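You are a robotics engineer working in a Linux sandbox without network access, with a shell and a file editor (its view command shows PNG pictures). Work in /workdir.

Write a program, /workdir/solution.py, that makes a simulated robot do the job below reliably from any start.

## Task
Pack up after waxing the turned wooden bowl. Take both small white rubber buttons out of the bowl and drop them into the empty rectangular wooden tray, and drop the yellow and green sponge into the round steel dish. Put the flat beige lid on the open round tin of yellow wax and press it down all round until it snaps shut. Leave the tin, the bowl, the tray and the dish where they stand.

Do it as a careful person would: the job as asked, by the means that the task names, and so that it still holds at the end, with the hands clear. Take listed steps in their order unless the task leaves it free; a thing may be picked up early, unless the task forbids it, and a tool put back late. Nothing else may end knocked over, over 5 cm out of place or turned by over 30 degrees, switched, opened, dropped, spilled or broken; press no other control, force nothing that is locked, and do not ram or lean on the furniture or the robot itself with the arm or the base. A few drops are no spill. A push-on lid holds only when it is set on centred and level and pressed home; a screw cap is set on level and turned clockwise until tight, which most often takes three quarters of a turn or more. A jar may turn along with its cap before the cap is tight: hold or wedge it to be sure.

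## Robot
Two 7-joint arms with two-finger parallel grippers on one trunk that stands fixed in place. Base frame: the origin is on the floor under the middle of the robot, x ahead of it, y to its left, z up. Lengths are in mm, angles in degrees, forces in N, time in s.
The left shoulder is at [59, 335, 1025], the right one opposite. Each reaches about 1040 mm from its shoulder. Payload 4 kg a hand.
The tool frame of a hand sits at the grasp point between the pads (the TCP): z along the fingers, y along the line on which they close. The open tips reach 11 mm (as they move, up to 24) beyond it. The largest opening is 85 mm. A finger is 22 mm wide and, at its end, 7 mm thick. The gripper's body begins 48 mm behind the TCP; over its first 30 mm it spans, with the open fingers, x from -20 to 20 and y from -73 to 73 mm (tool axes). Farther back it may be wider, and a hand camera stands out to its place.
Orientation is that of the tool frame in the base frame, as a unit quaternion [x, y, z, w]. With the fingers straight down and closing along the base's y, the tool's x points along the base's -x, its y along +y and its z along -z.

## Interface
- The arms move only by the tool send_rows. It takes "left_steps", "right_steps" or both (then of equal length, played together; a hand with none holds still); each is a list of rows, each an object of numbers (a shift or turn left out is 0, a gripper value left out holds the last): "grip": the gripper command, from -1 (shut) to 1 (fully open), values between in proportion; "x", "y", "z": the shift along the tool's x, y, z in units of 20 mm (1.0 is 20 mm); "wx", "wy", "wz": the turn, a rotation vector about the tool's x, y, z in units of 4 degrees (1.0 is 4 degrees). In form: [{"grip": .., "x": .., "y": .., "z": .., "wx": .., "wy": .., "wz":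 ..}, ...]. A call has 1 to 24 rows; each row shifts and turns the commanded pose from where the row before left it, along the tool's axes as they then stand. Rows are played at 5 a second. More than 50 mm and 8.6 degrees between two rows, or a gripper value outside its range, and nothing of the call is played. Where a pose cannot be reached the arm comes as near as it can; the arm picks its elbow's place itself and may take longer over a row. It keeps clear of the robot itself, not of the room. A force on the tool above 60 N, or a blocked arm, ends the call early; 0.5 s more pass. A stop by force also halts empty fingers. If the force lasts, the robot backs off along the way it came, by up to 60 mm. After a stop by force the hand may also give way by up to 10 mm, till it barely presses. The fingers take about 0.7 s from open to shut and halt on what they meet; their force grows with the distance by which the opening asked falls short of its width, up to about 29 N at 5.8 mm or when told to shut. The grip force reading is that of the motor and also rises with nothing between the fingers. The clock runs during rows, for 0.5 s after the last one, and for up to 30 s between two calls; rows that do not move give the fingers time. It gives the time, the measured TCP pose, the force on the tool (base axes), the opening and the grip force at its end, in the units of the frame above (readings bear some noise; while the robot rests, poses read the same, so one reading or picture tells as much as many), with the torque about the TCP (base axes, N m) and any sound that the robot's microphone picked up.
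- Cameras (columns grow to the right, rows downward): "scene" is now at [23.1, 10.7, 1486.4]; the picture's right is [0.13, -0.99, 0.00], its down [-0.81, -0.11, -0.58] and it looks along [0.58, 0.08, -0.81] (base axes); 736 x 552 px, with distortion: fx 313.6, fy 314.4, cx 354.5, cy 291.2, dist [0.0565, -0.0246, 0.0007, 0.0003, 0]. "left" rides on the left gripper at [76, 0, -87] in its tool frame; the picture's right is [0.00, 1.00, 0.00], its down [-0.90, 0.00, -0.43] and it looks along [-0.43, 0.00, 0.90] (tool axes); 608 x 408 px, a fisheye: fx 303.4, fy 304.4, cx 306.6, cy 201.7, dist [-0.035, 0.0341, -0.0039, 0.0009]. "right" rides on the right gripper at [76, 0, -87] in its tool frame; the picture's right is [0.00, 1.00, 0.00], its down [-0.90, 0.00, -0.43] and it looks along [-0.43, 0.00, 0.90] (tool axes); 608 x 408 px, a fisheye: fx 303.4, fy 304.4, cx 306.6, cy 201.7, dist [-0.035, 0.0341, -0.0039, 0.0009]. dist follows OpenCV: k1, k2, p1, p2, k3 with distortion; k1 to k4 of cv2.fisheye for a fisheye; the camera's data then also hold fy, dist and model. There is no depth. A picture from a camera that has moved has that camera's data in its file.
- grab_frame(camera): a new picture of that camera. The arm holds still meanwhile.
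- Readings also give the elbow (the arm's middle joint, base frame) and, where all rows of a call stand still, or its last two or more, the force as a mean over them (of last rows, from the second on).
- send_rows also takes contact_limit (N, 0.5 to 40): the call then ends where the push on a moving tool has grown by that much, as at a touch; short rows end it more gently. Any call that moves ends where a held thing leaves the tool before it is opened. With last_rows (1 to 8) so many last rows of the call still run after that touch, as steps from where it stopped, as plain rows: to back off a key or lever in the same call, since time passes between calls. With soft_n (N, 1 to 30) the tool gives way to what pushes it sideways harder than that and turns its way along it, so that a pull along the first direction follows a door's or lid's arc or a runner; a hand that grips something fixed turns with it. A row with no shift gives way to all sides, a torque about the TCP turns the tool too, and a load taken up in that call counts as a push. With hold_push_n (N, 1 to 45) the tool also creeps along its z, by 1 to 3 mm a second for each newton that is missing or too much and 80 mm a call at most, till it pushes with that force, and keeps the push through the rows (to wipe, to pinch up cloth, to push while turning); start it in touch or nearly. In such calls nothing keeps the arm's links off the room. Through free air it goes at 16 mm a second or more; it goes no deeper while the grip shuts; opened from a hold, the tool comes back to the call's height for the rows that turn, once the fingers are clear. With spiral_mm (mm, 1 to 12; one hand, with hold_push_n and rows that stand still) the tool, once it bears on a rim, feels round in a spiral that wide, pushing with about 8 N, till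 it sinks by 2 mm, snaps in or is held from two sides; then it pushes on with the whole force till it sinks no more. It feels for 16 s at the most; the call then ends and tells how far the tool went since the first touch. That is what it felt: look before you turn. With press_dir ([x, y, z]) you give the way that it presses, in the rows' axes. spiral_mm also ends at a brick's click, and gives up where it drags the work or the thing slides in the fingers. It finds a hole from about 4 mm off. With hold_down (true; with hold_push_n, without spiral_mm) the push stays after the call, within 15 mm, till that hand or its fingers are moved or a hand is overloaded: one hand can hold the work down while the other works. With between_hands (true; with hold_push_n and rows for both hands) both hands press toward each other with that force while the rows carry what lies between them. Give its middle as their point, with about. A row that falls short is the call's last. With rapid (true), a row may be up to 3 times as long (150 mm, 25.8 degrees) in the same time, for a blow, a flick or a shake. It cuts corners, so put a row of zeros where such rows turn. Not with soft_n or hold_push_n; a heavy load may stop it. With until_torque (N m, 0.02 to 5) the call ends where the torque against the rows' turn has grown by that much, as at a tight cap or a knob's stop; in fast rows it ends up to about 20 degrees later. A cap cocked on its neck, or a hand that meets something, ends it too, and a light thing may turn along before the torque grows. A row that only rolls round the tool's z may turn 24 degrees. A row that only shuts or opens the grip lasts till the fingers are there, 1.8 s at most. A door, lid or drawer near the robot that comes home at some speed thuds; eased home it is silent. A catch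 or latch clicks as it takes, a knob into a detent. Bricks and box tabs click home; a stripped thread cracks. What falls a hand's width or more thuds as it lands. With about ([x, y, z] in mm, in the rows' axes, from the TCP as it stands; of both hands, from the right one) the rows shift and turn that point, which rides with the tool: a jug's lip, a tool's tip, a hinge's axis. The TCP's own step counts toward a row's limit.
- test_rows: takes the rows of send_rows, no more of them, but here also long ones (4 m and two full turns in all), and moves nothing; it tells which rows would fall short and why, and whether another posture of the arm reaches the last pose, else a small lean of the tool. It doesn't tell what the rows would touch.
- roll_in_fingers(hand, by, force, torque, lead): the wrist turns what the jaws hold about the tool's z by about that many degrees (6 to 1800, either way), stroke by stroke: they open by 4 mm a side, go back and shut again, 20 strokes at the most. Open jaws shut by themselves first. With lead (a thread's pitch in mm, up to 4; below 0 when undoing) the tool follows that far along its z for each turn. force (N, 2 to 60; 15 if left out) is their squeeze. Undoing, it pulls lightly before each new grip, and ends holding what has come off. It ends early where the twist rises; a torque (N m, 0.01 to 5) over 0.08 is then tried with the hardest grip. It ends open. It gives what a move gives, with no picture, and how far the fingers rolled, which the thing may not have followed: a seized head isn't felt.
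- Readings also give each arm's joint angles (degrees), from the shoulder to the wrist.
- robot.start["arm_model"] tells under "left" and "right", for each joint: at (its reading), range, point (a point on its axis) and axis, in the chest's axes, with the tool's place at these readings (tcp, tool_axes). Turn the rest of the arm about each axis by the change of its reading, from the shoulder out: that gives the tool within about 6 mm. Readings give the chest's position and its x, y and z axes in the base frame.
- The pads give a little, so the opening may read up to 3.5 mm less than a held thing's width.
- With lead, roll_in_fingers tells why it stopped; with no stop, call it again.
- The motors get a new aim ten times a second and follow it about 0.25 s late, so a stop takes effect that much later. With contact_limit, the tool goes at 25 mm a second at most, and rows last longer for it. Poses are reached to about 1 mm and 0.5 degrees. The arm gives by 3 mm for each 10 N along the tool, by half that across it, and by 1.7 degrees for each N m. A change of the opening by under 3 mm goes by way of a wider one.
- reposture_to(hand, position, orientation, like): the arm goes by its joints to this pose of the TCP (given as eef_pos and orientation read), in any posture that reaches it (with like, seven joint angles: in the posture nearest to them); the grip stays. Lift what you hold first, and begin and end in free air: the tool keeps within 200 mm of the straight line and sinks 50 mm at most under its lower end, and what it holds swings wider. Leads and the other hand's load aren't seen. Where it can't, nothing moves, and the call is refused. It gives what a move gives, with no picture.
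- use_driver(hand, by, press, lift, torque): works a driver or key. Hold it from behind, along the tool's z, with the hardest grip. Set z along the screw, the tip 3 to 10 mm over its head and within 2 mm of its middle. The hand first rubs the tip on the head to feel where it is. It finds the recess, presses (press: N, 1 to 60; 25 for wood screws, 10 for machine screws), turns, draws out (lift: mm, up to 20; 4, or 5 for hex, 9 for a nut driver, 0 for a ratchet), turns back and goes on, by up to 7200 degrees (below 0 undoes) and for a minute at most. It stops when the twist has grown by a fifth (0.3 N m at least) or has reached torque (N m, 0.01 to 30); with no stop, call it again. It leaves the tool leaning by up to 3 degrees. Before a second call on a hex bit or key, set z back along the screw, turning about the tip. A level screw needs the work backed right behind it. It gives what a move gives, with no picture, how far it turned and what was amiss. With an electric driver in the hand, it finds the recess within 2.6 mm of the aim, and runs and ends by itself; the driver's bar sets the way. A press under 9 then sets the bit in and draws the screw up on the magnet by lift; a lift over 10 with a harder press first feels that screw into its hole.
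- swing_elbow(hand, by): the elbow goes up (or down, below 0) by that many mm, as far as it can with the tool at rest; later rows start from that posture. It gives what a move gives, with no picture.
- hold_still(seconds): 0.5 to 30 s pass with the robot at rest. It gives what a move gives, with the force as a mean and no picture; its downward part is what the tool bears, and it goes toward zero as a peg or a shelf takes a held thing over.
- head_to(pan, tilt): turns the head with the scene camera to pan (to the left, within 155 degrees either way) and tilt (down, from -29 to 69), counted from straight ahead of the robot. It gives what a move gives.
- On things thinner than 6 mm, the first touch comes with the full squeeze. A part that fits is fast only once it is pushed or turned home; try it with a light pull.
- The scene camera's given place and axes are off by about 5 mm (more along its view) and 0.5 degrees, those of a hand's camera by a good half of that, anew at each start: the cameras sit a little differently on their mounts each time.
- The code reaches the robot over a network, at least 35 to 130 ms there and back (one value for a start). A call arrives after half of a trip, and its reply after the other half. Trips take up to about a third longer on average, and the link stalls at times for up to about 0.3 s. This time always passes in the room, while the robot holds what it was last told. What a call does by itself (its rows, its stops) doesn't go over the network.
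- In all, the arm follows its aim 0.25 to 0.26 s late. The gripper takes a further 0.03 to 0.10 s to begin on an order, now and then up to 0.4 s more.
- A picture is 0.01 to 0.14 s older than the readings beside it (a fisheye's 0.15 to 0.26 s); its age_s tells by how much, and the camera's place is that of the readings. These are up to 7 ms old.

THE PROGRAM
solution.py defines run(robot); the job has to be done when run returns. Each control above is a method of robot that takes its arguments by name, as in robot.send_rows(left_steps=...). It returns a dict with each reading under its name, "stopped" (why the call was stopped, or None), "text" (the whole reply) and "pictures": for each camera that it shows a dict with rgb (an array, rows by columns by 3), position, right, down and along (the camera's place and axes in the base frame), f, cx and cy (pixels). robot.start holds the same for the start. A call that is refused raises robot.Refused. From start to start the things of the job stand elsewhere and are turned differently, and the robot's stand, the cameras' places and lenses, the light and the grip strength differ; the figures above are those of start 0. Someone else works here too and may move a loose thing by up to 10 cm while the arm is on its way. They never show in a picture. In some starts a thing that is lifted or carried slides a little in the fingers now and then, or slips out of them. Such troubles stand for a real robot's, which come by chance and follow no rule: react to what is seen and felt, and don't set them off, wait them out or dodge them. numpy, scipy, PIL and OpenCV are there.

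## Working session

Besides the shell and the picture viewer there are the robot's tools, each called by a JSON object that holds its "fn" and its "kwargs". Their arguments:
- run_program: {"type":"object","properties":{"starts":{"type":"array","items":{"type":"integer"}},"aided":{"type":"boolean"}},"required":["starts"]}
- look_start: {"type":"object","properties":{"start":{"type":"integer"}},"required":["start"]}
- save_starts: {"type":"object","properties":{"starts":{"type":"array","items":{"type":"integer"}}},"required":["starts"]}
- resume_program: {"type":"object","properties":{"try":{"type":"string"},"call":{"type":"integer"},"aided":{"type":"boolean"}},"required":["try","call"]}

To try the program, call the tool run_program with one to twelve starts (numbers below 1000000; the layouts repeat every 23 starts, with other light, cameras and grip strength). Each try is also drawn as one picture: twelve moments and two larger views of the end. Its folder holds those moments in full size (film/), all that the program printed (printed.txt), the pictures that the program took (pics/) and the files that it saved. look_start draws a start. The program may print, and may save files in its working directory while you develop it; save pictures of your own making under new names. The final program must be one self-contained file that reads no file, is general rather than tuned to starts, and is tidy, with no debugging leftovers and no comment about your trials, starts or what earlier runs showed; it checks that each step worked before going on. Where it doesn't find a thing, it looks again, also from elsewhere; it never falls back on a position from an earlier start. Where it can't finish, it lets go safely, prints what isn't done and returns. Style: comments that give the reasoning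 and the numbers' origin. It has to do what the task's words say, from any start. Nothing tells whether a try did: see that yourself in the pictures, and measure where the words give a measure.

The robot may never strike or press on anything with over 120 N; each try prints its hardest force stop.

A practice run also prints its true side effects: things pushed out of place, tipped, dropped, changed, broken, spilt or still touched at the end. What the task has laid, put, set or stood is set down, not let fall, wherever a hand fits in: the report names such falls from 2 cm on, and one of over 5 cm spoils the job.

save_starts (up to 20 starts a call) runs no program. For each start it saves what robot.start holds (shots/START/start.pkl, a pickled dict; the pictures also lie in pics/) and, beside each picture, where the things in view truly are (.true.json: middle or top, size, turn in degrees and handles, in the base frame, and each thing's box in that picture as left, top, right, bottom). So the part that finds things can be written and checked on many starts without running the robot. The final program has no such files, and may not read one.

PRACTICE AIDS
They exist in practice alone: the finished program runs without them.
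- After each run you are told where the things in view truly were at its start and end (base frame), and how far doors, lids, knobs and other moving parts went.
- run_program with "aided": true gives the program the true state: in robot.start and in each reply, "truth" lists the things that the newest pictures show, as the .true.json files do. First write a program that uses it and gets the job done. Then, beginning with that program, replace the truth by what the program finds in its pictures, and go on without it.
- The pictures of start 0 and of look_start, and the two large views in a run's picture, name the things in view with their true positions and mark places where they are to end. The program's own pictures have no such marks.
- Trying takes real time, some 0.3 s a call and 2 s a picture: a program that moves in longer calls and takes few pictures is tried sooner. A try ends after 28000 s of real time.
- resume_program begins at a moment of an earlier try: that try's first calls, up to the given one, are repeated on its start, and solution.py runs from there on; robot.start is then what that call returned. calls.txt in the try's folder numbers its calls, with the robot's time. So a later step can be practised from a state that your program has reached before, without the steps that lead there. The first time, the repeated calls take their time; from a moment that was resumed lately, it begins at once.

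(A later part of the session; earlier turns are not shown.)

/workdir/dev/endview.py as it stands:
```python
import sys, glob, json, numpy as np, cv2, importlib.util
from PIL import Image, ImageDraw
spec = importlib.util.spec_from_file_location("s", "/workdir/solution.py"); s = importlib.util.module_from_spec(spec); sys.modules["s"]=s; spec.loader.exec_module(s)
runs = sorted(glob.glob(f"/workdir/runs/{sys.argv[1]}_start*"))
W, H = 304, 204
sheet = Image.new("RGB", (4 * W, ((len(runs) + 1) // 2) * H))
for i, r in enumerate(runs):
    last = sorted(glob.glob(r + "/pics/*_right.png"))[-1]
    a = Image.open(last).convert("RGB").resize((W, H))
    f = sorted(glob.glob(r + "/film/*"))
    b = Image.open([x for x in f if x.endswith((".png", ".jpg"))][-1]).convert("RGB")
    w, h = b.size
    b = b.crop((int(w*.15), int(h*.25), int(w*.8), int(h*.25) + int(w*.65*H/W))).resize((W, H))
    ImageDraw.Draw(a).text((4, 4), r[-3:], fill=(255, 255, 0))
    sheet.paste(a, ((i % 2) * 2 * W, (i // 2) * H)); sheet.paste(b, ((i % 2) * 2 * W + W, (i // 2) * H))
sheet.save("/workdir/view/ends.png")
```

```bash
cd /workdir && sed -n 960,1410p solution.py
```

```text
            for aside in (0.0, 50.0):
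                close = strays(sightings[-1].at, bench.floor_under(find.at), aside=aside)
                if any(apart(thing.at, earlier.at) < 10 for thing in close[:1] for earlier in sightings):
                    return close
                sightings += [thing for thing in close[:1] if apart(thing.at, find.at) < 45]
    return []


def pick_up(bench, kind, choices, neighbours, failed):
    """Takes the easiest of these things. `failed` lists the closing lines of the grasps that have
    gone wrong since the last good one."""
    arms, hand = bench.arms, kind.hand
    plans = []
    for thing in choices:
        obstacles = bench.obstacles() + [small_thing(other) for other in neighbours if other is not thing]
        plans.append((*plan_grasp(hand, thing, obstacles, failed), thing))
    position, axes, width, opening, thing = max(plans, key=lambda plan: plan[0])[1:]
    failed.append(bearing(axes[:, 1]))
    arms.grip(hand, opening)
    arms.travel(hand, position + APPROACH * UP, axes, within=1.5)
    arms.lower(hand, position, axes)
    if arms.pose(hand)[0][2] > position[2] + thing.size[2] / 2:
        raise Trouble("the fingers met something on the way down")
    arms.grip(hand, kind.squeezed_to * width)
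    # A hard thing has to read its own width: more would be a container's wall caught along with it.
    fits = kind.squeezed_to > 0 or any(abs(arms.opening(hand) - side) < 3.5 for side in thing.size)
    if not (arms.is_holding(hand) and fits):
        arms.grip(hand, opening)
        raise Trouble("the fingers did not close on it")
    failed.clear()
    position, axes = arms.pose(hand)
    foot = thing.at - thing.size[2] * UP
    # A squeezed thing may spring back to one side alone, so each finger opens by all of that, and 7 mm.
    freeing = arms.opening(hand) + 2 * (max(width - arms.opening(hand), 0.0) + 7)
    return Hold(min(freeing, FULL_OPENING), axes.T @ (foot - position), axes.T @ UP, (position, axes))


def set_down(bench, kind, hold):
    """Lowers the held thing until it touches its container's floor, and only then lets go."""
    arms, hand, container = bench.arms, kind.hand, kind.container
    touched_early = None
    for _ in range(3):
        view = bench.locate(container, hand, kind.look_from, aim=14.0)
        if not arms.is_holding(hand):
            raise Trouble("it slipped out")
        spot = bench.things[container]
        foot = at_height(spot.at, FLOORS[container])
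        if kind.count > 1:      # one to each half, so that they do not meet
            there = contents(bench, view, kind, container)
            foot = max((foot + along * heading(spot.yaw) for along in (-30.0, 30.0)),
                       key=lambda point: min([apart(point, other.at) for other in there], default=0.0))
        position, axes = plan_release(hand, foot, hold, bench.obstacles())
        arms.travel(hand, position + APPROACH * UP, axes, within=3.0)
        arms.lower(hand, position - 10 * UP, axes)
        # An early touch is the rim of a container that was moved, or else the thing has slid
        # down in the fingers: a second look tells which.
        if arms.pose(hand)[0][2] < position[2] + 13 or touched_early is not None and apart(touched_early, foot) < 6:
            arms.grip(hand, hold.opening)
            return
        touched_early = foot
    raise Trouble(f"the floor of the {container} cannot be reached")


def deliver(bench, kind, hold):
    """Takes a held thing to its container. If that fails and the thing is still held, it is set
    down where it came from."""
    arms, hand = bench.arms, kind.hand
    arms.travel_z = kind.carry_z
    try:
        set_down(bench, kind, hold)
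    except Trouble:
        arms.rest()
        if arms.is_holding(hand):
            position, axes = hold.taken_at
            arms.travel(hand, position + APPROACH * UP, axes, within=3.0)
            arms.lower(hand, position, axes)
            arms.grip(hand, hold.opening)
        raise
    finally:
        arms.travel_z = TRAVEL_Z


def put_away(bench, kind):
    """Moves things of one kind until the hand camera sees all of them in their container."""
    def count_there():
        return len(look_into(bench, kind.hand, kind.container)[kind])

    bench.locate(kind.container, kind.hand)     # any search for it is best done with an empty hand
    moved, arrived, failed = 0, 0, []
    places = []     # where a missing thing may lie, the likeliest last
    for _ in range(kind.count + 7):
        try:
            seen = look_into(bench, kind.hand, "bowl")
            choices, neighbours = seen[kind], seen[BUTTONS] + seen[SPONGE]
            if not choices:
                if arrived >= kind.count or count_there() >= kind.count:
                    return
                places = places or [bench.things[kind.container].at, bench.things["bowl"].at]
            while places and not choices:
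                neighbours = look_for_stray(bench, kind, places.pop())
                choices = neighbours[:1]
            if not choices:
                break
            deliver(bench, kind, pick_up(bench, kind, choices, neighbours, failed))
            moved, arrived = moved + 1, count_there()
            if min(moved, arrived) >= kind.count:
                return
        except Trouble as trouble:
            print(f"Trying again with the {kind.name}: {trouble}.")
            places = places or [bench.things[name].at for name in (kind.container, "bowl") if name in bench.things]
            places.append(bench.arms.pose(kind.hand)[0])
    raise Trouble(f"not every {kind.name} was seen there")


# ================================ The lid ================================

# The lid is 94 mm wide and a gripper opens to 85, so it is held at three points of its side: by
# the edges of the right hand's two parted pads, and across from them by one left fingertip. The
# left hand leans far over, as the two hands would not fit side by side.
NEST_OPENING, PROP_OPENING, PROP_LEAN = 50.0, 14.0, 46.0
NEST_DEPTH = FINGER_HALF_WIDTH + np.sqrt(LID_RADIUS ** 2 - (NEST_OPENING / 2) ** 2)    # TCP to lid's axis
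HOLD_SPAN = NEST_DEPTH - FINGER_HALF_WIDTH + LID_RADIUS     # from the pads' edges to the left fingertip
TIP_LIFT = 1.0          # the fingertips stay this far above the lid's underside
LID_SQUEEZE = 8.0


def lid_hold(foot, line, gap=0.0):
    """Both hands' poses round a lid whose underside has its middle at `foot`. `line` is the
    bearing from the right hand to the left one."""
    out, lean = heading(line), np.radians(PROP_LEAN)
    nest = foot - (NEST_DEPTH + gap) * out + (tip_reach(NEST_OPENING) + TIP_LIFT) * UP
    axes = attitude(line + 90, -PROP_LEAN * out)
    edge = foot + (LID_RADIUS + gap) * out + (TIP_LIFT + FINGER_END * np.sin(lean)) * UP
    prop = edge - tip_reach(PROP_OPENING) * axes[:, 2] - PROP_OPENING / 2 * (np.cos(lean) * out - np.sin(lean) * UP)
    return {"left": (prop, axes), "right": (nest, attitude(line))}


def choose_line(foot, obstacles, liked):
    """The bearing for the hold that both arms reach and that keeps both hands clear."""
    def merit(line):
        poses = lid_hold(foot, line, 8.0)
        room = min(clearance(obstacles, *poses[hand], opening)
                   for hand, opening in zip(HANDS, (PROP_OPENING, NEST_OPENING)))
        spare = min(reach_to_spare(hand, *poses[hand]) for hand in HANDS)
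        return min(room, 12.0) + min(spare, 10.0) - 0.05 * abs(line - liked)
    return max(np.arange(70.0, 161.0, 5.0), key=merit)


def shift_rows(arms, hand, shift, count, spin=0.0):
    axes = arms.pose(hand)[1]
    poses = [(t * shift, turn(t * spin * UP) @ axes) for t in np.linspace(0, 1, count + 1)]
    return [row_between(*a, *b) for a, b in zip(poses, poses[1:])]


def shift_hands(arms, left, right, count=3):
    """Small steps from the poses last commanded, which keep up the squeeze on the lid."""
    arms.send({hand: shift_rows(arms, hand, shift, count) for hand, shift in zip(HANDS, (left, right))})


def held_line(arms):
    return bearing(arms.pose("right")[1][:, 0])


def held_foot(arms):
    """The middle of the held lid's underside, as the right hand's pose tells it."""
    position, axes = arms.pose("right")
    return position + axes @ (NEST_DEPTH, 0.0, tip_reach(NEST_OPENING) + TIP_LIFT)


def carry(arms, foot, spin=0.0, rows=1):
    """Takes the lid to a place, and turns it, while the hands keep pressing toward each other."""
    shift = foot - held_foot(arms)
    count = int(np.ceil(max(rows, np.linalg.norm(shift) / 10.0, abs(spin) / 2.0)))
    position, axes = arms.pose("right")
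    if not arms.send({hand: shift_rows(arms, hand, shift, count, spin) for hand in HANDS}, between_hands=True,
                     hold_push_n=LID_SQUEEZE, about=(axes.T @ (held_foot(arms) - position)).tolist()):
        raise Trouble(f"the carry ended early: {arms.now['stopped']}")
    if np.linalg.norm(held_foot(arms) - foot) > 10:
        raise Trouble("the arms do not reach that far together")


def see_held_lid(bench):
    """The lid's top and slant, or None if it is not between the hands."""
    expected = held_foot(bench.arms) + LID_HEIGHT * UP
    seen = bench.measure_lid(bench.look("right"), expected)
    return seen if seen and np.linalg.norm(seen[0] - expected) < 20 else None


def level_lid(bench):
    """Checks that the lid is held, and takes out the slant that creeps in as it is carried.
    Gives the middle of its top."""
    arms = bench.arms
    for _ in range(3):
        seen = see_held_lid(bench)
        if seen is None:
            raise Trouble("the lid is not between the hands")
        top, uphill = seen
        sag = -HOLD_SPAN * uphill @ heading(held_line(arms))
        if abs(sag) < 2.0:
            break
        shift_hands(arms, np.clip(sag, -8, 8) * UP, 0 * UP)
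    return top


def take_lid(bench, liked):
    """Takes the lid up from the bench between the hands."""
    arms = bench.arms
    bench.locate("lid", "right")
    foot = at_height(bench.things["lid"].at, BENCH_Z)
    line = choose_line(foot, bench.obstacles(), liked)
    # The left hand comes down well out, to pass the right hand's camera.
    for hand, opening, gap in (("right", NEST_OPENING, 7.0), ("left", PROP_OPENING, 50.0)):
        arms.grip(hand, opening)
        arms.travel(hand, *lid_hold(foot + 50 * UP, line, gap)[hand])
    view = bench.look("right")
    spot = find_lid(view, foot)
    top = spot and fit_disc(view, spot.at, LID_DISC)
    if top is None or apart(top, foot) > 12:
        raise Trouble("the lid has moved")
    foot = at_height(top, BENCH_Z)
    arms.go(lid_hold(foot + 16 * UP, line, 6.0), step=15.0, within=1.5)
    poses = lid_hold(foot, line, 1.5)
    for hand, (position, axes) in lid_hold(foot, line, 6.0).items():
        # The lid's side is only 10 mm high, so each hand feels for the bench to find its height.
        if arms.lower(hand, position - 5 * UP, axes):
            if arms.pose(hand)[0][2] > position[2] + 3:
                raise Trouble("something lies beside the lid")
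            poses[hand][0][2] = arms.pose(hand)[0][2] + TIP_LIFT
    arms.go(poses, step=3.0, within=1.0)
    seen = see_held_lid(bench)
    if seen:
        bench.lid_height_error += seen[0][2] - BENCH_Z - LID_HEIGHT
    carry(arms, held_foot(arms), rows=10)
    carry(arms, held_foot(arms) + 12 * UP, rows=4)
    level_lid(bench)


def hover(arms, point, line):
    """Carries the lid to 80 mm over the tin's height, or less where the arms are too short."""
    for height in (80.0, 65.0, 50.0, 35.0):
        foot = at_height(point, TIN_TOP_Z + height)
        if min(reach_to_spare(hand, *pose) for hand, pose in lid_hold(foot, line).items()) > -8:
            break
    carry(arms, foot, line - held_line(arms))


def bring_lid(bench):
    """Carries the lid over the tin. The left camera sees the wax past it, or else from a step
    aside, and tells if the tin has been moved."""
    arms = bench.arms
    hover(arms, held_foot(arms), held_line(arms))
    aside = 0.0
    for _ in range(5):
        level_lid(bench)
        tin = bench.things["tin"]
        line = choose_line(tin.at, bench.obstacles(), 105.0)
        hover(arms, tin.at - aside * heading(line), line)
        view = bench.look("left")
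        seen = fit_disc(view, (find_tin(view, tin.at) or tin).at, WAX_DISC)
        if seen is not None and apart(seen, tin.at) < 3.5:      # the two arms disagree by up to 2 mm
            if aside:
                hover(arms, tin.at, line)
            return
        if seen is not None:
            bench.things["tin"] = Spot(seen)
        aside = 90.0 if seen is None else 0.0
    raise Trouble("the tin is not under the lid")


def lay_lid(bench):
    """Centres the lid just over the tin by sight, and lowers it onto the neck."""
    arms = bench.arms
    aim = at_height(bench.things["tin"].at, TIN_TOP_Z + LID_HEIGHT + 3)
    level_lid(bench)
    carry(arms, aim - (LID_HEIGHT - 4) * UP)
    for _ in range(5):
        miss = aim - level_lid(bench)
        if apart(miss, 0 * UP) < 0.5 and abs(miss[2]) < 1.5:
            break
        shift_hands(arms, miss, miss, 2 + int(np.linalg.norm(miss) / 5))
    down = (LID_ON_Z + 1 - aim[2]) * UP
    shift_hands(arms, down, down, 4)


def let_go_of_lid(bench, home):
    """Parts the hands and takes the left one away. A lid that is still held in the air is first
    taken back to `home`, where it was picked up."""
    arms = bench.arms
    if home is not None and see_held_lid(bench):
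        foot, line = home
        if apart(held_foot(arms), foot) > 10:
            carry(arms, at_height(held_foot(arms), TIN_TOP_Z + 40))
            carry(arms, at_height(foot, TIN_TOP_Z + 40), line - held_line(arms))
        carry(arms, foot + 2 * UP)
    out = heading(held_line(arms))
    shift_hands(arms, 12 * out, -12 * out, 4)
    shift_hands(arms, 40 * UP + 20 * out, 40 * UP)
    arms.park("left")


def put_lid_on(bench, liked):
    """One try at taking the lid to the tin. Whatever happens, it ends with empty hands."""
    arms = bench.arms
    bench.measure_tin()
    home = None
    try:
        take_lid(bench, liked)
        home = held_foot(arms) - 12 * UP, held_line(arms)
        bring_lid(bench)
        arms.heard.clear()
        lay_lid(bench)
        home = None
    except Trouble as trouble:
        print(f"Trying again with the lid: {trouble}.")
    let_go_of_lid(bench, home)


def inspect_lid(bench):
    """The middle of the top and the slant of a lid that lies on the tin, or None. The camera is
    40 mm off the lid's axis: enough to show the slant, too little to show the lid's side."""
    arms = bench.arms
    arms.grip("right", 0.0)
    axes = attitude(bearing(bench.things["tin"].at - SHOULDER["right"]))
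    near = at_height(bench.things["tin"].at, LID_ON_Z)
    for _ in range(2):
        arms.travel("right", near - axes @ (45.0, 25.0, tip_reach(0) + 17), axes)
        view = bench.look("right")
        spot = find_lid(view, near, on_tin=True)
        if not spot or apart(spot.at, near) < 10:
            break
        near = spot.at
    seen = bench.measure_lid(view, (spot.at if spot else near) + 2 * UP)
    # The open wax is smaller than the lid, so it seems to lie some 7 mm lower.
    return seen if seen and seen[0][2] > LID_ON_Z - 3.5 else None


def is_flat(lying):
    """On the neck the lid reads a slant of 1.5 degrees at most; caught on the rim, 3 or more."""
    return lying is not None and np.linalg.norm(lying[1]) < np.radians(2.4)


def pointing(point, spin):
    """The right hand's pose with its shut fingertips at a point: upright, or leaning out as far as
    it must to have 25 mm of room above."""
    out = heading(bearing(point - SHOULDER["right"]))
    for lean in np.arange(0.0, 25.0, 2.0):
        axes = attitude(spin, lean * out)
        position = point - tip_reach(0) * axes[:, 2]
        if reach_to_spare("right", position + 25 * UP, axes) > 0:
            break
    return position, axes


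def nudge_lid(arms, top, uphill):
    """A lid that misses the neck by a millimetre tips, with its low side hooked over the rim.
    Pushed from that side it drops on, and only then takes the tin along by a little. It tips
    further the more it is off: a millimetre of push for each degree is enough."""
    way, push = heading(bearing(uphill)), np.clip(np.degrees(np.linalg.norm(uphill)), 5.0, 10.0)
    front = bearing(top - SHOULDER["right"])
    beside = at_height(top, TIN_TOP_Z - 4) - (LID_RADIUS + FINGER_HALF_WIDTH + 6) * way
    start, axes = pointing(beside, front + wrap(bearing(way) - front, 180))
    arms.go({"right": (start + 24 * UP, axes)}, step=20.0, within=2.0)
    if not arms.lower("right", start, axes):
        arms.go({"right": (start + (6 + push) * way, axes)}, step=2.0)
        arms.go({"right": (start + 2 * way, axes)}, step=4.0)
    arms.go({"right": (start + 2 * way + 24 * UP, axes)}, step=12.0)


def seat_lid(bench):
    """Nudges the lid until it lies flat on the neck. Gives how it lies then, or None if it is
    not on the tin."""
    lying = inspect_lid(bench)
    for _ in range(6):
        if lying is None or is_flat(lying):
            break
        nudge_lid(bench.arms, *lying)
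        lying = inspect_lid(bench)
    if lying is not None and not is_flat(lying):
        raise Trouble("the lid is caught on the rim")
    return lying


def press_lid(arms, top, force):
    """Presses with the shut fingers at six places round the lid, across and across as one does
    up a wheel, and then in its middle. 28 mm out, the fingers stay over the tin's foot."""
    front = bearing(top - SHOULDER["right"])
    for offset in [*(28.0 * heading(np.array([0.0, 180.0, 60.0, 240.0, 120.0, 300.0]))), 0 * UP]:
        over, axes = pointing(top + offset + 12 * UP, front)
        arms.go({"right": (over, axes)}, step=20.0)
        arms.send({"right": [{"z": 0.2}] * 2 + [{"z": 0.0}] * 10}, hold_push_n=force)
        # The arm has given by some 10 mm, and would drag the tin if it moved on too soon.
        arms.go({"right": (over, axes)}, step=4.0, within=3.0)


def close_tin(bench):
    """Puts the lid on, and presses until it has been heard to snap and is seen to lie flat."""
    arms = bench.arms
    arms.park("left")
    lying = None
    for liked in (125.0, 105.0, 145.0, 90.0, 125.0):     # each try takes the lid from another side
        if lying is None:
            put_lid_on(bench, liked)
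        lying = seat_lid(bench)
        for force in (18.0, 35.0):      # it snaps at about 8 N
            if is_flat(lying):
                press_lid(arms, lying[0], force)
                lying = inspect_lid(bench)
                if is_flat(lying) and "snap" in arms.heard:
                    return
        if is_flat(lying):
            raise Trouble("the lid lies flat on the tin, but no snap was heard")
    raise Trouble("the lid is not on the tin")


# ================================ The job ================================

def look_over_bench(bench):
    bench.arms.park(*HANDS)
    bench.survey(FINDERS)


def clear_buttons(bench):
    bench.arms.park("right")
    bench.calibrate("left")
    put_away(bench, BUTTONS)


def clear_sponge(bench):
    bench.arms.park("left")
    bench.calibrate("right")
    put_away(bench, SPONGE)


def take_hands_away(bench):
    bench.arms.park(*HANDS)


def run(robot):
    """A step that fails is begun afresh once. The later steps do not depend on it, so they are
    done even if it fails again."""
    bench = Bench(Arms(robot))
    steps = {"look over the bench": look_over_bench, "put both buttons into the tray": clear_buttons,
             "put the sponge into the dish": clear_sponge, "close the tin": close_tin,
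             "take the hands away": take_hands_away}
    for name, step in steps.items():
        for verdict in ("Beginning afresh", "Not done"):
            try:
                step(bench)
                break
            except (Trouble, robot.Refused) as trouble:
                print(f"{verdict}: {name} ({trouble}).")
```

View /workdir/view/ends.png

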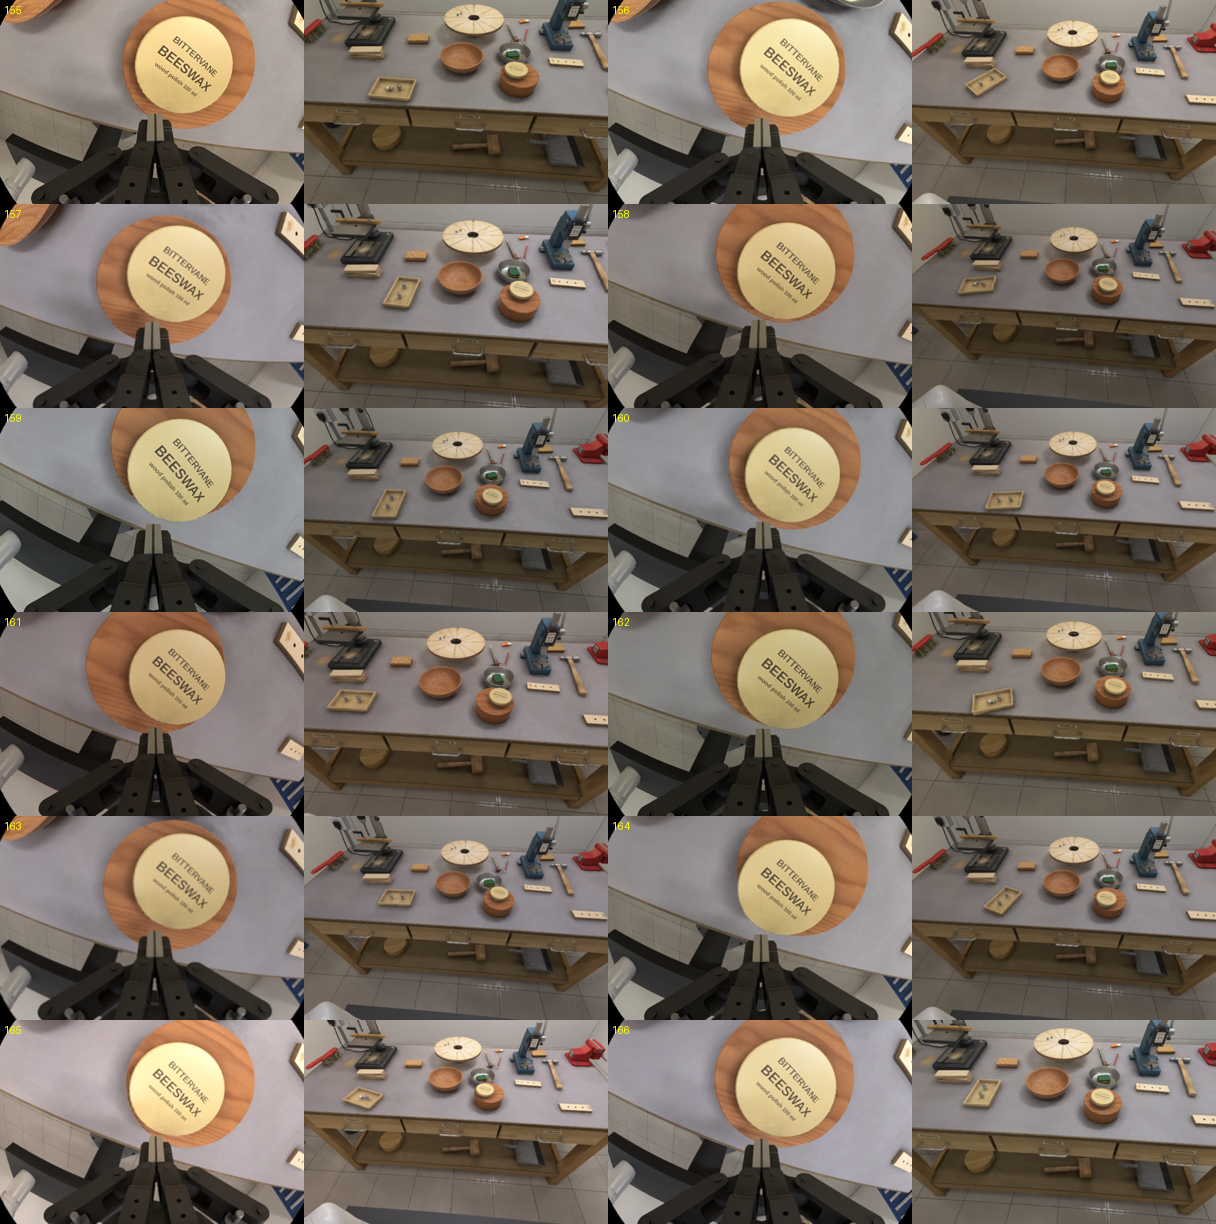

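{"fn": "run_program", "kwargs": {"starts": [167,168,169,170,171,172,173,174,175,176,177]}}

```text
start 167: the program ran to its end; ended at 413 s after 276 calls; force stops 0; side effects: none; picture: runs/050_start167/film.png
truly, at the start (base frame, mm): tin of beeswax polish middle [650.0, -146.0, 927.0], turned -10.0 degrees; rubber gripping button middle [728.0, 130.0, 874.0], turned -90.0 degrees; button tray middle [691.0, 347.0, 863.0], turned 21.0 degrees; rubber gripping button middle [772.0, 130.0, 874.0], turned -90.0 degrees; waxing sponge middle [750.0, 82.0, 870.0]; steel parts dish middle [818.0, -197.0, 873.0], turned 83.0 degrees; cherry bowl blank middle [630.0, -150.0, 882.0], turned -90.0 degrees; wax tin lid middle [580.0, -340.0, 855.0], turned -90.0 degrees
truly, at the end (base frame, mm): tin of beeswax polish middle [648.0, -149.0, 927.0], turned -9.0 degrees; rubber gripping button middle [662.0, 333.0, 872.0], turned -3.0 degrees; button tray middle [691.0, 347.0, 863.0], turned 22.0 degrees; rubber gripping button middle [722.0, 359.0, 872.0], turned -3.0 degrees; waxing sponge middle [818.0, -195.0, 867.0]; steel parts dish middle [818.0, -197.0, 873.0], turned 83.0 degrees; drilled plywood strip middle [600.0, -600.0, 858.0], turned -90.0 degrees
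truly, parts that move: tool drawer slides from 0 (shut) to 330 (open) mm: 0 at the start, 0 to 0 on the way, 0 at the end; third plywood jaw slides from 0 (shut) to 18 (open) mm: 0 at the start, 0 to 0 on the way, 0 at the end; fourth plywood jaw slides from 0 (shut) to 18 (open) mm: -0 at the start, -0 to -0 on the way, -0 at the end; press ram slides from 0 (shut) to 29 (open) mm: 0 at the start, 0 to 0 on the way, 0 at the end; fixings drawer slides from 0 (shut) to 330 (open) mm: 0 at the start, 0 to 0 on the way, 0 at the end; drill stop button slides from 0 (shut) to 3 (open) mm: -0 at the start, -0 to -0 on the way, -0 at the end; second plywood jaw slides from 0 (shut) to 18 (open) mm: 0 at the start, 0 to 0 on the way, 0 at the end; first plywood jaw slides from 0 (shut) to 18 (open) mm: 0 at the start, 0 to 0 on the way, 0 at the end

start 168: the program ran to its end; ended at 377 s after 246 calls; force stops 0; side effects: none; picture: runs/050_start168/film.png
truly, at the start (base frame, mm): tin of beeswax polish middle [601.0, -139.0, 927.0], turned 73.0 degrees; rubber gripping button middle [678.0, 130.0, 874.0], turned -90.0 degrees; button tray middle [559.0, 512.0, 863.0], turned 49.0 degrees; rubber gripping button middle [722.0, 130.0, 874.0], turned -90.0 degrees; waxing sponge middle [700.0, 82.0, 870.0]; steel parts dish middle [780.0, -170.0, 873.0], turned -90.0 degrees; turned cherry bowl middle [700.0, 100.0, 882.0], turned -90.0 degrees; drilled plywood strip middle [550.0, -600.0, 858.0], turned -90.0 degrees; cherry bowl blank middle [580.0, -150.0, 882.0], turned -90.0 degrees; wax tin lid middle [530.0, -340.0, 855.0], turned -90.0 degrees
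truly, at the end (base frame, mm): tin of beeswax polish middle [601.0, -137.0, 927.0], turned 73.0 degrees; rubber gripping button middle [538.0, 489.0, 872.0], turned 16.0 degrees; button tray middle [559.0, 512.0, 863.0], turned 49.0 degrees; rubber gripping button middle [579.0, 533.0, 872.0], turned 28.0 degrees; waxing sponge middle [778.0, -170.0, 867.0]; steel parts dish middle [780.0, -170.0, 873.0], turned -90.0 degrees; drilled plywood strip middle [550.0, -600.0, 858.0], turned -90.0 degrees
truly, parts that move: tool drawer slides from 0 (shut) to 330 (open) mm: 0 at the start, 0 to 0 on the way, 0 at the end; third plywood jaw slides from 0 (shut) to 18 (open) mm: 0 at the start, 0 to 0 on the way, 0 at the end; fourth plywood jaw slides from 0 (shut) to 18 (open) mm: -0 at the start, -0 to -0 on the way, -0 at the end; press ram slides from 0 (shut) to 29 (open) mm: 0 at the start, 0 to 0 on the way, 0 at the end; fixings drawer slides from 0 (shut) to 330 (open) mm: 0 at the start, 0 to 0 on the way, 0 at the end; drill stop button slides from 0 (shut) to 3 (open) mm: -0 at the start, -0 to -0 on the way, -0 at the end; drill spindle turns from 0 (shut) to 360 (open) degrees: 0 at the start, 0 to 0 on the way, 0 at the end; drill start button slides from 0 (shut) to 3 (open) mm: -0 at the start, -0 to -0 on the way, -0 at the end

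start 169: the program ran to its end; ended at 365 s after 245 calls; force stops 0; side effects: none; picture: runs/050_start169/film.png
truly, at the start (base frame, mm): tin of beeswax polish middle [654.0, -157.0, 927.0], turned 162.0 degrees; rubber gripping button middle [728.0, 130.0, 874.0], turned -90.0 degrees; button tray middle [559.0, 380.0, 863.0], turned 70.0 degrees; rubber gripping button middle [772.0, 130.0, 874.0], turned -90.0 degrees; waxing sponge middle [750.0, 82.0, 870.0]; steel parts dish middle [812.0, -211.0, 873.0], turned -95.0 degrees; cherry bowl blank middle [630.0, -150.0, 882.0], turned -90.0 degrees
truly, at the end (base frame, mm): tin of beeswax polish middle [653.0, -154.0, 927.0], turned 162.0 degrees; rubber gripping button middle [550.0, 350.0, 872.0], turned -11.0 degrees; button tray middle [560.0, 380.0, 863.0], turned 70.0 degrees; rubber gripping button middle [570.0, 418.0, 872.0], turned 4.0 degrees; waxing sponge middle [811.0, -208.0, 867.0]; steel parts dish middle [812.0, -211.0, 873.0], turned -95.0 degrees; drilled plywood strip middle [600.0, -600.0, 858.0], turned -90.0 degrees
truly, parts that move: tool drawer slides from 0 (shut) to 330 (open) mm: 0 at the start, 0 to 0 on the way, 0 at the end; third plywood jaw slides from 0 (shut) to 18 (open) mm: 0 at the start, 0 to 0 on the way, 0 at the end; fourth plywood jaw slides from 0 (shut) to 18 (open) mm: -0 at the start, -0 to -0 on the way, -0 at the end; press ram slides from 0 (shut) to 29 (open) mm: 0 at the start, 0 to 0 on the way, 0 at the end; fixings drawer slides from 0 (shut) to 330 (open) mm: 0 at the start, 0 to 0 on the way, 0 at the end; second plywood jaw slides from 0 (shut) to 18 (open) mm: 0 at the start, 0 to 0 on the way, 0 at the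 end; first plywood jaw slides from 0 (shut) to 18 (open) mm: 0 at the start, 0 to 0 on the way, 0 at the end; slotted anvil plate turns from 0 (shut) to 270 (open) degrees: 0 at the start, 0 to 0 on the way, 0 at the end

start 170: the program ran to its end; ended at 368 s after 249 calls; force stops 0; side effects: none; picture: runs/050_start170/film.png
truly, at the start (base frame, mm): tin of beeswax polish middle [596.0, -142.0, 927.0], turned 62.0 degrees; rubber gripping button middle [678.0, 130.0, 874.0], turned -90.0 degrees; button tray middle [607.0, 406.0, 863.0], turned 96.0 degrees; rubber gripping button middle [722.0, 130.0, 874.0], turned -90.0 degrees; waxing sponge middle [700.0, 82.0, 870.0]; steel parts dish middle [765.0, -149.0, 873.0], turned 165.0 degrees; cherry bowl blank middle [580.0, -150.0, 882.0], turned -90.0 degrees; wax tin lid middle [530.0, -340.0, 855.0], turned -90.0 degrees; turned cherry bowl middle [700.0, 100.0, 882.0], turned -90.0 degrees
truly, at the end (base frame, mm): tin of beeswax polish middle [597.0, -140.0, 927.0], turned 63.0 degrees; rubber gripping button middle [610.0, 376.0, 872.0], turned -38.0 degrees; button tray middle [607.0, 406.0, 863.0], turned 96.0 degrees; rubber gripping button middle [604.0, 436.0, 872.0], turned -143.0 degrees; waxing sponge middle [767.0, -148.0, 867.0]; steel parts dish middle [765.0, -149.0, 873.0], turned 165.0 degrees; drilled plywood strip middle [550.0, -600.0, 858.0], turned -90.0 degrees
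truly, parts that move: tool drawer slides from 0 (shut) to 330 (open) mm: 0 at the start, 0 to 0 on the way, 0 at the end; third plywood jaw slides from 0 (shut) to 18 (open) mm: 0 at the start, 0 to 0 on the way, 0 at the end; fourth plywood jaw slides from 0 (shut) to 18 (open) mm: -0 at the start, -0 to -0 on the way, -0 at the end; press ram slides from 0 (shut) to 29 (open) mm: 0 at the start, 0 to 0 on the way, 0 at the end; fixings drawer slides from 0 (shut) to 330 (open) mm: 0 at the start, 0 to 0 on the way, 0 at the end; drill stop button slides from 0 (shut) to 3 (open) mm: -0 at the start, -0 to -0 on the way, -0 at the end; drill spindle turns from 0 (shut) to 360 (open) degrees: 0 at the start, 0 to 0 on the way, 0 at the end; second plywood jaw slides from 0 (shut) to 18 (open) mm: 0 at the start, 0 to 0 on the way, 0 at the end

start 171: the program ran to its end; ended at 369 s after 256 calls; force stops 0; side effects: none; picture: runs/050_start171/film.png
truly, at the start (base frame, mm): tin of beeswax polish middle [675.0, -82.0, 927.0], turned -27.0 degrees; rubber gripping button middle [778.0, 180.0, 874.0], turned -90.0 degrees; button tray middle [603.0, 400.0, 863.0], turned 83.0 degrees; rubber gripping button middle [822.0, 180.0, 874.0], turned -90.0 degrees; waxing sponge middle [800.0, 132.0, 870.0]; steel parts dish middle [882.0, -151.0, 873.0], turned 179.0 degrees; wax tin lid middle [630.0, -290.0, 855.0], turned -90.0 degrees; turned cherry bowl middle [800.0, 150.0, 882.0], turned -90.0 degrees; cherry bowl blank middle [680.0, -100.0, 882.0], turned -90.0 degrees
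truly, at the end (base frame, mm): tin of beeswax polish middle [671.0, -80.0, 927.0], turned -27.0 degrees; rubber gripping button middle [595.0, 370.0, 872.0], turned -14.0 degrees; button tray middle [603.0, 400.0, 863.0], turned 83.0 degrees; rubber gripping button middle [601.0, 406.0, 864.0], turned -10.0 degrees; waxing sponge middle [884.0, -152.0, 867.0]; steel parts dish middle [882.0, -151.0, 873.0], turned 179.0 degrees; drilled plywood strip middle [650.0, -550.0, 858.0], turned -90.0 degrees
truly, parts that move: tool drawer slides from 0 (shut) to 330 (open) mm: 0 at the start, 0 to 0 on the way, 0 at the end; third plywood jaw slides from 0 (shut) to 18 (open) mm: 0 at the start, 0 to 0 on the way, 0 at the end; fourth plywood jaw slides from 0 (shut) to 18 (open) mm: -0 at the start, -0 to -0 on the way, -0 at the end; fixings drawer slides from 0 (shut) to 330 (open) mm: 0 at the start, 0 to 0 on the way, 0 at the end; second plywood jaw slides from 0 (shut) to 18 (open) mm: 0 at the start, 0 to 0 on the way, 0 at the end; first plywood jaw slides from 0 (shut) to 18 (open) mm: 0 at the start, 0 to 0 on the way, 0 at the end; press ram slides from 0 (shut) to 29 (open) mm: 0 at the start, 0 to 0 on the way, 0 at the end; finishing drawer slides from 0 (shut) to 330 (open) mm: 0 at the start, 0 to 0 on the way, 0 at the end

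start 172: the program ran to its end; ended at 382 s after 257 calls; force stops 0; side effects: none; picture: runs/050_start172/film.png
truly, at the start (base frame, mm): tin of beeswax polish middle [611.0, -138.0, 927.0], turned 85.0 degrees; rubber gripping button middle [728.0, 130.0, 874.0], turned -90.0 degrees; button tray middle [596.0, 416.0, 863.0], turned 106.0 degrees; rubber gripping button middle [772.0, 130.0, 874.0], turned -90.0 degrees; waxing sponge middle [750.0, 82.0, 870.0]; steel parts dish middle [812.0, -180.0, 873.0], turned 84.0 degrees; cherry bowl blank middle [630.0, -150.0, 882.0], turned -90.0 degrees; wax tin lid middle [580.0, -340.0, 855.0], turned -90.0 degrees; turned cherry bowl middle [750.0, 100.0, 882.0], turned -90.0 degrees
truly, at the end (base frame, mm): tin of beeswax polish middle [614.0, -143.0, 927.0], turned 85.0 degrees; rubber gripping button middle [603.0, 388.0, 872.0], turned -17.0 degrees; button tray middle [596.0, 416.0, 863.0], turned 106.0 degrees; rubber gripping button middle [589.0, 447.0, 872.0], turned 7.0 degrees; waxing sponge middle [811.0, -181.0, 867.0]; steel parts dish middle [812.0, -180.0, 873.0], turned 84.0 degrees; drilled plywood strip middle [600.0, -600.0, 858.0], turned -90.0 degrees
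truly, parts that move: tool drawer slides from 0 (shut) to 330 (open) mm: 0 at the start, 0 to 0 on the way, 0 at the end; third plywood jaw slides from 0 (shut) to 18 (open) mm: 0 at the start, 0 to 0 on the way, 0 at the end; fourth plywood jaw slides from 0 (shut) to 18 (open) mm: -0 at the start, -0 to -0 on the way, -0 at the end; fixings drawer slides from 0 (shut) to 330 (open) mm: 0 at the start, 0 to 0 on the way, 0 at the end; drill stop button slides from 0 (shut) to 3 (open) mm: -0 at the start, -0 to -0 on the way, -0 at the end; second plywood jaw slides from 0 (shut) to 18 (open) mm: 0 at the start, 0 to 0 on the way, 0 at the end; first plywood jaw slides from 0 (shut) to 18 (open) mm: 0 at the start, 0 to 0 on the way, 0 at the end; drill table slides from 0 (shut) to 32 (open) mm: 0 at the start, 0 to 0 on the way, 0 at the end

start 173: the program ran to its end; ended at 379 s after 251 calls; force stops 0; side effects: none; picture: runs/050_start173/film.png
truly, at the start (base frame, mm): tin of beeswax polish middle [634.0, -201.0, 927.0], turned -138.0 degrees; rubber gripping button middle [728.0, 80.0, 874.0], turned -90.0 degrees; button tray middle [616.0, 362.0, 863.0], turned -82.0 degrees; rubber gripping button middle [772.0, 80.0, 874.0], turned -90.0 degrees; waxing sponge middle [750.0, 32.0, 870.0]; steel parts dish middle [836.0, -154.0, 873.0], turned -1.0 degrees; cherry bowl blank middle [630.0, -200.0, 882.0], turned -90.0 degrees; wax tin lid middle [580.0, -390.0, 855.0], turned -90.0 degrees
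truly, at the end (base frame, mm): tin of beeswax polish middle [634.0, -197.0, 927.0], turned -137.0 degrees; rubber gripping button middle [619.0, 329.0, 872.0], turned -19.0 degrees; button tray middle [616.0, 362.0, 863.0], turned -82.0 degrees; rubber gripping button middle [611.0, 392.0, 872.0], turned 6.0 degrees; waxing sponge middle [841.0, -150.0, 867.0]; steel parts dish middle [836.0, -154.0, 873.0], turned -1.0 degrees; drilled plywood strip middle [600.0, -650.0, 858.0], turned -90.0 degrees
truly, parts that move: tool drawer slides from 0 (shut) to 330 (open) mm: 0 at the start, 0 to 0 on the way, 0 at the end; third plywood jaw slides from 0 (shut) to 18 (open) mm: 0 at the start, 0 to 0 on the way, 0 at the end; fourth plywood jaw slides from 0 (shut) to 18 (open) mm: -0 at the start, -0 to -0 on the way, -0 at the end; press ram slides from 0 (shut) to 29 (open) mm: 0 at the start, 0 to 0 on the way, 0 at the end; fixings drawer slides from 0 (shut) to 330 (open) mm: 0 at the start, 0 to 0 on the way, 0 at the end; second plywood jaw slides from 0 (shut) to 18 (open) mm: 0 at the start, 0 to 0 on the way, 0 at the end; drill stop button slides from 0 (shut) to 3 (open) mm: -0 at the start, -0 to -0 on the way, -0 at the end; first plywood jaw slides from 0 (shut) to 18 (open) mm: 0 at the start, 0 to 0 on the way, 0 at the end

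start 174: the program ran to its end; ended at 375 s after 251 calls; force stops 0; side effects: none; picture: runs/050_start174/film.png
truly, at the start (base frame, mm): tin of beeswax polish middle [555.0, -150.0, 927.0], turned -90.0 degrees; rubber gripping button middle [678.0, 130.0, 874.0], turned -90.0 degrees; button tray middle [627.0, 354.0, 863.0], turned -104.0 degrees; rubber gripping button middle [722.0, 130.0, 874.0], turned -90.0 degrees; waxing sponge middle [700.0, 82.0, 870.0]; steel parts dish middle [780.0, -170.0, 873.0], turned -90.0 degrees; cherry bowl blank middle [580.0, -150.0, 882.0], turned -90.0 degrees; wax tin lid middle [530.0, -340.0, 855.0], turned -90.0 degrees; turned cherry bowl middle [700.0, 100.0, 882.0], turned -90.0 degrees
truly, at the end (base frame, mm): tin of beeswax polish middle [552.0, -148.0, 927.0], turned -90.0 degrees; rubber gripping button middle [617.0, 325.0, 872.0], turned -17.0 degrees; button tray middle [627.0, 354.0, 863.0], turned -104.0 degrees; rubber gripping button middle [633.0, 385.0, 872.0], turned 16.0 degrees; waxing sponge middle [781.0, -172.0, 867.0]; steel parts dish middle [780.0, -170.0, 873.0], turned -90.0 degrees; drilled plywood strip middle [550.0, -600.0, 858.0], turned -90.0 degrees
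truly, parts that move: tool drawer slides from 0 (shut) to 330 (open) mm: 0 at the start, 0 to 0 on the way, 0 at the end; third plywood jaw slides from 0 (shut) to 18 (open) mm: 0 at the start, 0 to 0 on the way, 0 at the end; fourth plywood jaw slides from 0 (shut) to 18 (open) mm: -0 at the start, -0 to -0 on the way, -0 at the end; fixings drawer slides from 0 (shut) to 330 (open) mm: 0 at the start, 0 to 0 on the way, 0 at the end; drill stop button slides from 0 (shut) to 3 (open) mm: -0 at the start, -0 to -0 on the way, -0 at the end; second plywood jaw slides from 0 (shut) to 18 (open) mm: 0 at the start, 0 to 0 on the way, 0 at the end; first plywood jaw slides from 0 (shut) to 18 (open) mm: 0 at the start, 0 to 0 on the way, 0 at the end; drill table slides from 0 (shut) to 32 (open) mm: 0 at the start, 0 to 0 on the way, 0 at the end

start 175: the program ran to its end; ended at 384 s after 260 calls; force stops 0; side effects: none; picture: runs/050_start175/film.png
truly, at the start (base frame, mm): tin of beeswax polish middle [702.0, -111.0, 927.0], turned -176.0 degrees; rubber gripping button middle [778.0, 180.0, 874.0], turned -90.0 degrees; button tray middle [584.0, 462.0, 863.0], turned 78.0 degrees; rubber gripping button middle [822.0, 180.0, 874.0], turned -90.0 degrees; waxing sponge middle [800.0, 132.0, 870.0]; steel parts dish middle [887.0, -175.0, 873.0], turned -2.0 degrees; wax tin lid middle [630.0, -290.0, 855.0], turned -90.0 degrees; cherry bowl blank middle [680.0, -100.0, 882.0], turned -90.0 degrees; turned cherry bowl middle [800.0, 150.0, 882.0], turned -90.0 degrees
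truly, at the end (base frame, mm): tin of beeswax polish middle [689.0, -111.0, 927.0], turned -176.0 degrees; rubber gripping button middle [576.0, 432.0, 872.0], turned -6.0 degrees; button tray middle [584.0, 462.0, 863.0], turned 78.0 degrees; rubber gripping button middle [601.0, 479.0, 864.0], turned 46.0 degrees; waxing sponge middle [887.0, -173.0, 867.0]; steel parts dish middle [887.0, -175.0, 873.0], turned -2.0 degrees; drilled plywood strip middle [650.0, -550.0, 858.0], turned -90.0 degrees
truly, parts that move: tool drawer slides from 0 (shut) to 330 (open) mm: 0 at the start, 0 to 0 on the way, 0 at the end; press ram slides from 0 (shut) to 29 (open) mm: 0 at the start, 0 to 0 on the way, 0 at the end; fourth plywood jaw slides from 0 (shut) to 18 (open) mm: -0 at the start, -0 to -0 on the way, -0 at the end; third plywood jaw slides from 0 (shut) to 18 (open) mm: 0 at the start, 0 to 0 on the way, 0 at the end; fixings drawer slides from 0 (shut) to 330 (open) mm: 0 at the start, 0 to 0 on the way, 0 at the end; second plywood jaw slides from 0 (shut) to 18 (open) mm: 0 at the start, 0 to 0 on the way, 0 at the end; first plywood jaw slides from 0 (shut) to 18 (open) mm: 0 at the start, 0 to 0 on the way, 0 at the end; slotted anvil plate turns from 0 (shut) to 270 (open) degrees: 0 at the start, 0 to 0 on the way, 0 at the end

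start 176: the program ran to its end; ended at 374 s after 256 calls; force stops 0; side effects: none; picture: runs/050_start176/film.png
truly, at the start (base frame, mm): tin of beeswax polish middle [643.0, -189.0, 927.0], turned -22.0 degrees; rubber gripping button middle [728.0, 80.0, 874.0], turned -90.0 degrees; button tray middle [556.0, 371.0, 863.0], turned 45.0 degrees; rubber gripping button middle [772.0, 80.0, 874.0], turned -90.0 degrees; waxing sponge middle [750.0, 32.0, 870.0]; steel parts dish middle [823.0, -231.0, 873.0], turned 14.0 degrees; drilled plywood strip middle [600.0, -650.0, 858.0], turned -90.0 degrees; turned cherry bowl middle [750.0, 50.0, 882.0], turned -90.0 degrees; wax tin lid middle [580.0, -390.0, 855.0], turned -90.0 degrees
truly, at the end (base frame, mm): tin of beeswax polish middle [643.0, -190.0, 927.0], turned -21.0 degrees; rubber gripping button middle [534.0, 349.0, 872.0], turned -16.0 degrees; button tray middle [556.0, 371.0, 863.0], turned 45.0 degrees; rubber gripping button middle [576.0, 398.0, 872.0], turned -18.0 degrees; waxing sponge middle [825.0, -227.0, 867.0]; steel parts dish middle [823.0, -231.0, 873.0], turned 14.0 degrees; drilled plywood strip middle [600.0, -650.0, 858.0], turned -90.0 degrees
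truly, parts that move: tool drawer slides from 0 (shut) to 330 (open) mm: 0 at the start, 0 to 0 on the way, 0 at the end; third plywood jaw slides from 0 (shut) to 18 (open) mm: 0 at the start, 0 to 0 on the way, 0 at the end; fourth plywood jaw slides from 0 (shut) to 18 (open) mm: -0 at the start, -0 to -0 on the way, -0 at the end; chuck pinion turns from 0 (shut) to 3240 (open) degrees: 0 at the start, 0 to 0 on the way, 0 at the end; press ram slides from 0 (shut) to 29 (open) mm: 0 at the start, 0 to 0 on the way, 0 at the end; fixings drawer slides from 0 (shut) to 330 (open) mm: 0 at the start, 0 to 0 on the way, 0 at the end; second plywood jaw slides from 0 (shut) to 18 (open) mm: 0 at the start, 0 to 0 on the way, 0 at the end; drill stop button slides from 0 (shut) to 3 (open) mm: -0 at the start, -0 to -0 on the way, -0 at the end

start 177: the program ran to its end; ended at 377 s after 253 calls; force stops 0; side effects: none; picture: runs/050_start177/film.png
truly, at the start (base frame, mm): tin of beeswax polish middle [644.0, -158.0, 927.0], turned 164.0 degrees; rubber gripping button middle [728.0, 130.0, 874.0], turned -90.0 degrees; button tray middle [589.0, 441.0, 863.0], turned -93.0 degrees; rubber gripping button middle [772.0, 130.0, 874.0], turned -90.0 degrees; waxing sponge middle [750.0, 82.0, 870.0]; steel parts dish middle [819.0, -153.0, 873.0], turned 13.0 degrees; drilled plywood strip middle [600.0, -600.0, 858.0], turned -90.0 degrees; turned cherry bowl middle [750.0, 100.0, 882.0], turned -90.0 degrees
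truly, at the end (base frame, mm): tin of beeswax polish middle [648.0, -162.0, 927.0], turned 164.0 degrees; rubber gripping button middle [587.0, 412.0, 872.0], turned -8.0 degrees; button tray middle [589.0, 441.0, 863.0], turned -93.0 degrees; rubber gripping button middle [589.0, 472.0, 872.0], turned -8.0 degrees; waxing sponge middle [821.0, -156.0, 867.0]; steel parts dish middle [819.0, -153.0, 873.0], turned 13.0 degrees; drilled plywood strip middle [600.0, -600.0, 858.0], turned -90.0 degrees
truly, parts that move: tool drawer slides from 0 (shut) to 330 (open) mm: 0 at the start, 0 to 0 on the way, 0 at the end; third plywood jaw slides from 0 (shut) to 18 (open) mm: 0 at the start, 0 to 0 on the way, 0 at the end; fourth plywood jaw slides from 0 (shut) to 18 (open) mm: -0 at the start, -0 to -0 on the way, -0 at the end; press ram slides from 0 (shut) to 29 (open) mm: 0 at the start, 0 to 0 on the way, 0 at the end; fixings drawer slides from 0 (shut) to 330 (open) mm: 0 at the start, 0 to 0 on the way, 0 at the end; second plywood jaw slides from 0 (shut) to 18 (open) mm: 0 at the start, 0 to 0 on the way, 0 at the end; first plywood jaw slides from 0 (shut) to 18 (open) mm: 0 at the start, 0 to 0 on the way, 0 at the end; drill stop button slides from 0 (shut) to 3 (open) mm: -0 at the start, -0 to -0 on the way, -0 at the end
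```

```bash
cd /workdir && md5sum solution.py && for d in runs/050_start*; do echo "$d: $(cat $d/printed.txt | tr '\n' '|')"; done; python3 dev/endview.py 050; ls runs/050_start175/pics; head -5 runs/050_start175/calls.txt
```

```text
b53230cd974d1e9b5e8ca4c2a7262593  solution.py
runs/050_start167: 
runs/050_start168: 
runs/050_start169: 
runs/050_start170: 
runs/050_start171: 
runs/050_start172: 
runs/050_start173: 
runs/050_start174: 
runs/050_start175: 
runs/050_start176: 
runs/050_start177: 
000_left.json
000_left.png
000_right.json
000_right.png
000_scene.json
000_scene.png
007_scene.json
007_scene.png
012_left.json
012_left.png
016_left.json
016_left.png
021_left.json
021_left.png
025_left.json
025_left.png
029_left.json
029_left.png
033_left.json
033_left.png
037_left.json
037_left.png
042_left.json
042_left.png
055_left.json
055_left.png
066_left.json
066_left.png
070_left.json
070_left.png
076_left.json
076_left.png
081_left.json
081_left.png
095_left.json
095_left.png
105_left.json
105_left.png
110_left.json
110_left.png
117_right.json
117_right.png
120_right.json
120_right.png
125_right.json
125_right.png
129_right.json
129_right.png
133_right.json
133_right.png
136_right.json
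136_right.png
141_right.json
141_right.png
145_right.json
145_right.png
158_right.json
158_right.png
169_right.json
169_right.png
173_right.json
173_right.png
178_right.json
178_right.png
181_right.json
181_right.png
191_right.json
191_right.png
202_right.json
202_right.png
206_right.json
206_right.png
210_right.json
210_right.png
213_right.json
213_right.png
216_right.json
216_right.png
219_left.json
219_left.png
222_right.json
222_right.png
225_right.json
225_right.png
228_right.json
228_right.png
239_right.json
239_right.png
251_right.json
251_right.png
290_right.json
290_right.png
295_right.json
295_right.png
1 6.7 s reposture_to
2 13.8 s reposture_to
3 15.1 s head_to
4 16.1 s hold_still
5 16.2 s grab_frame
```

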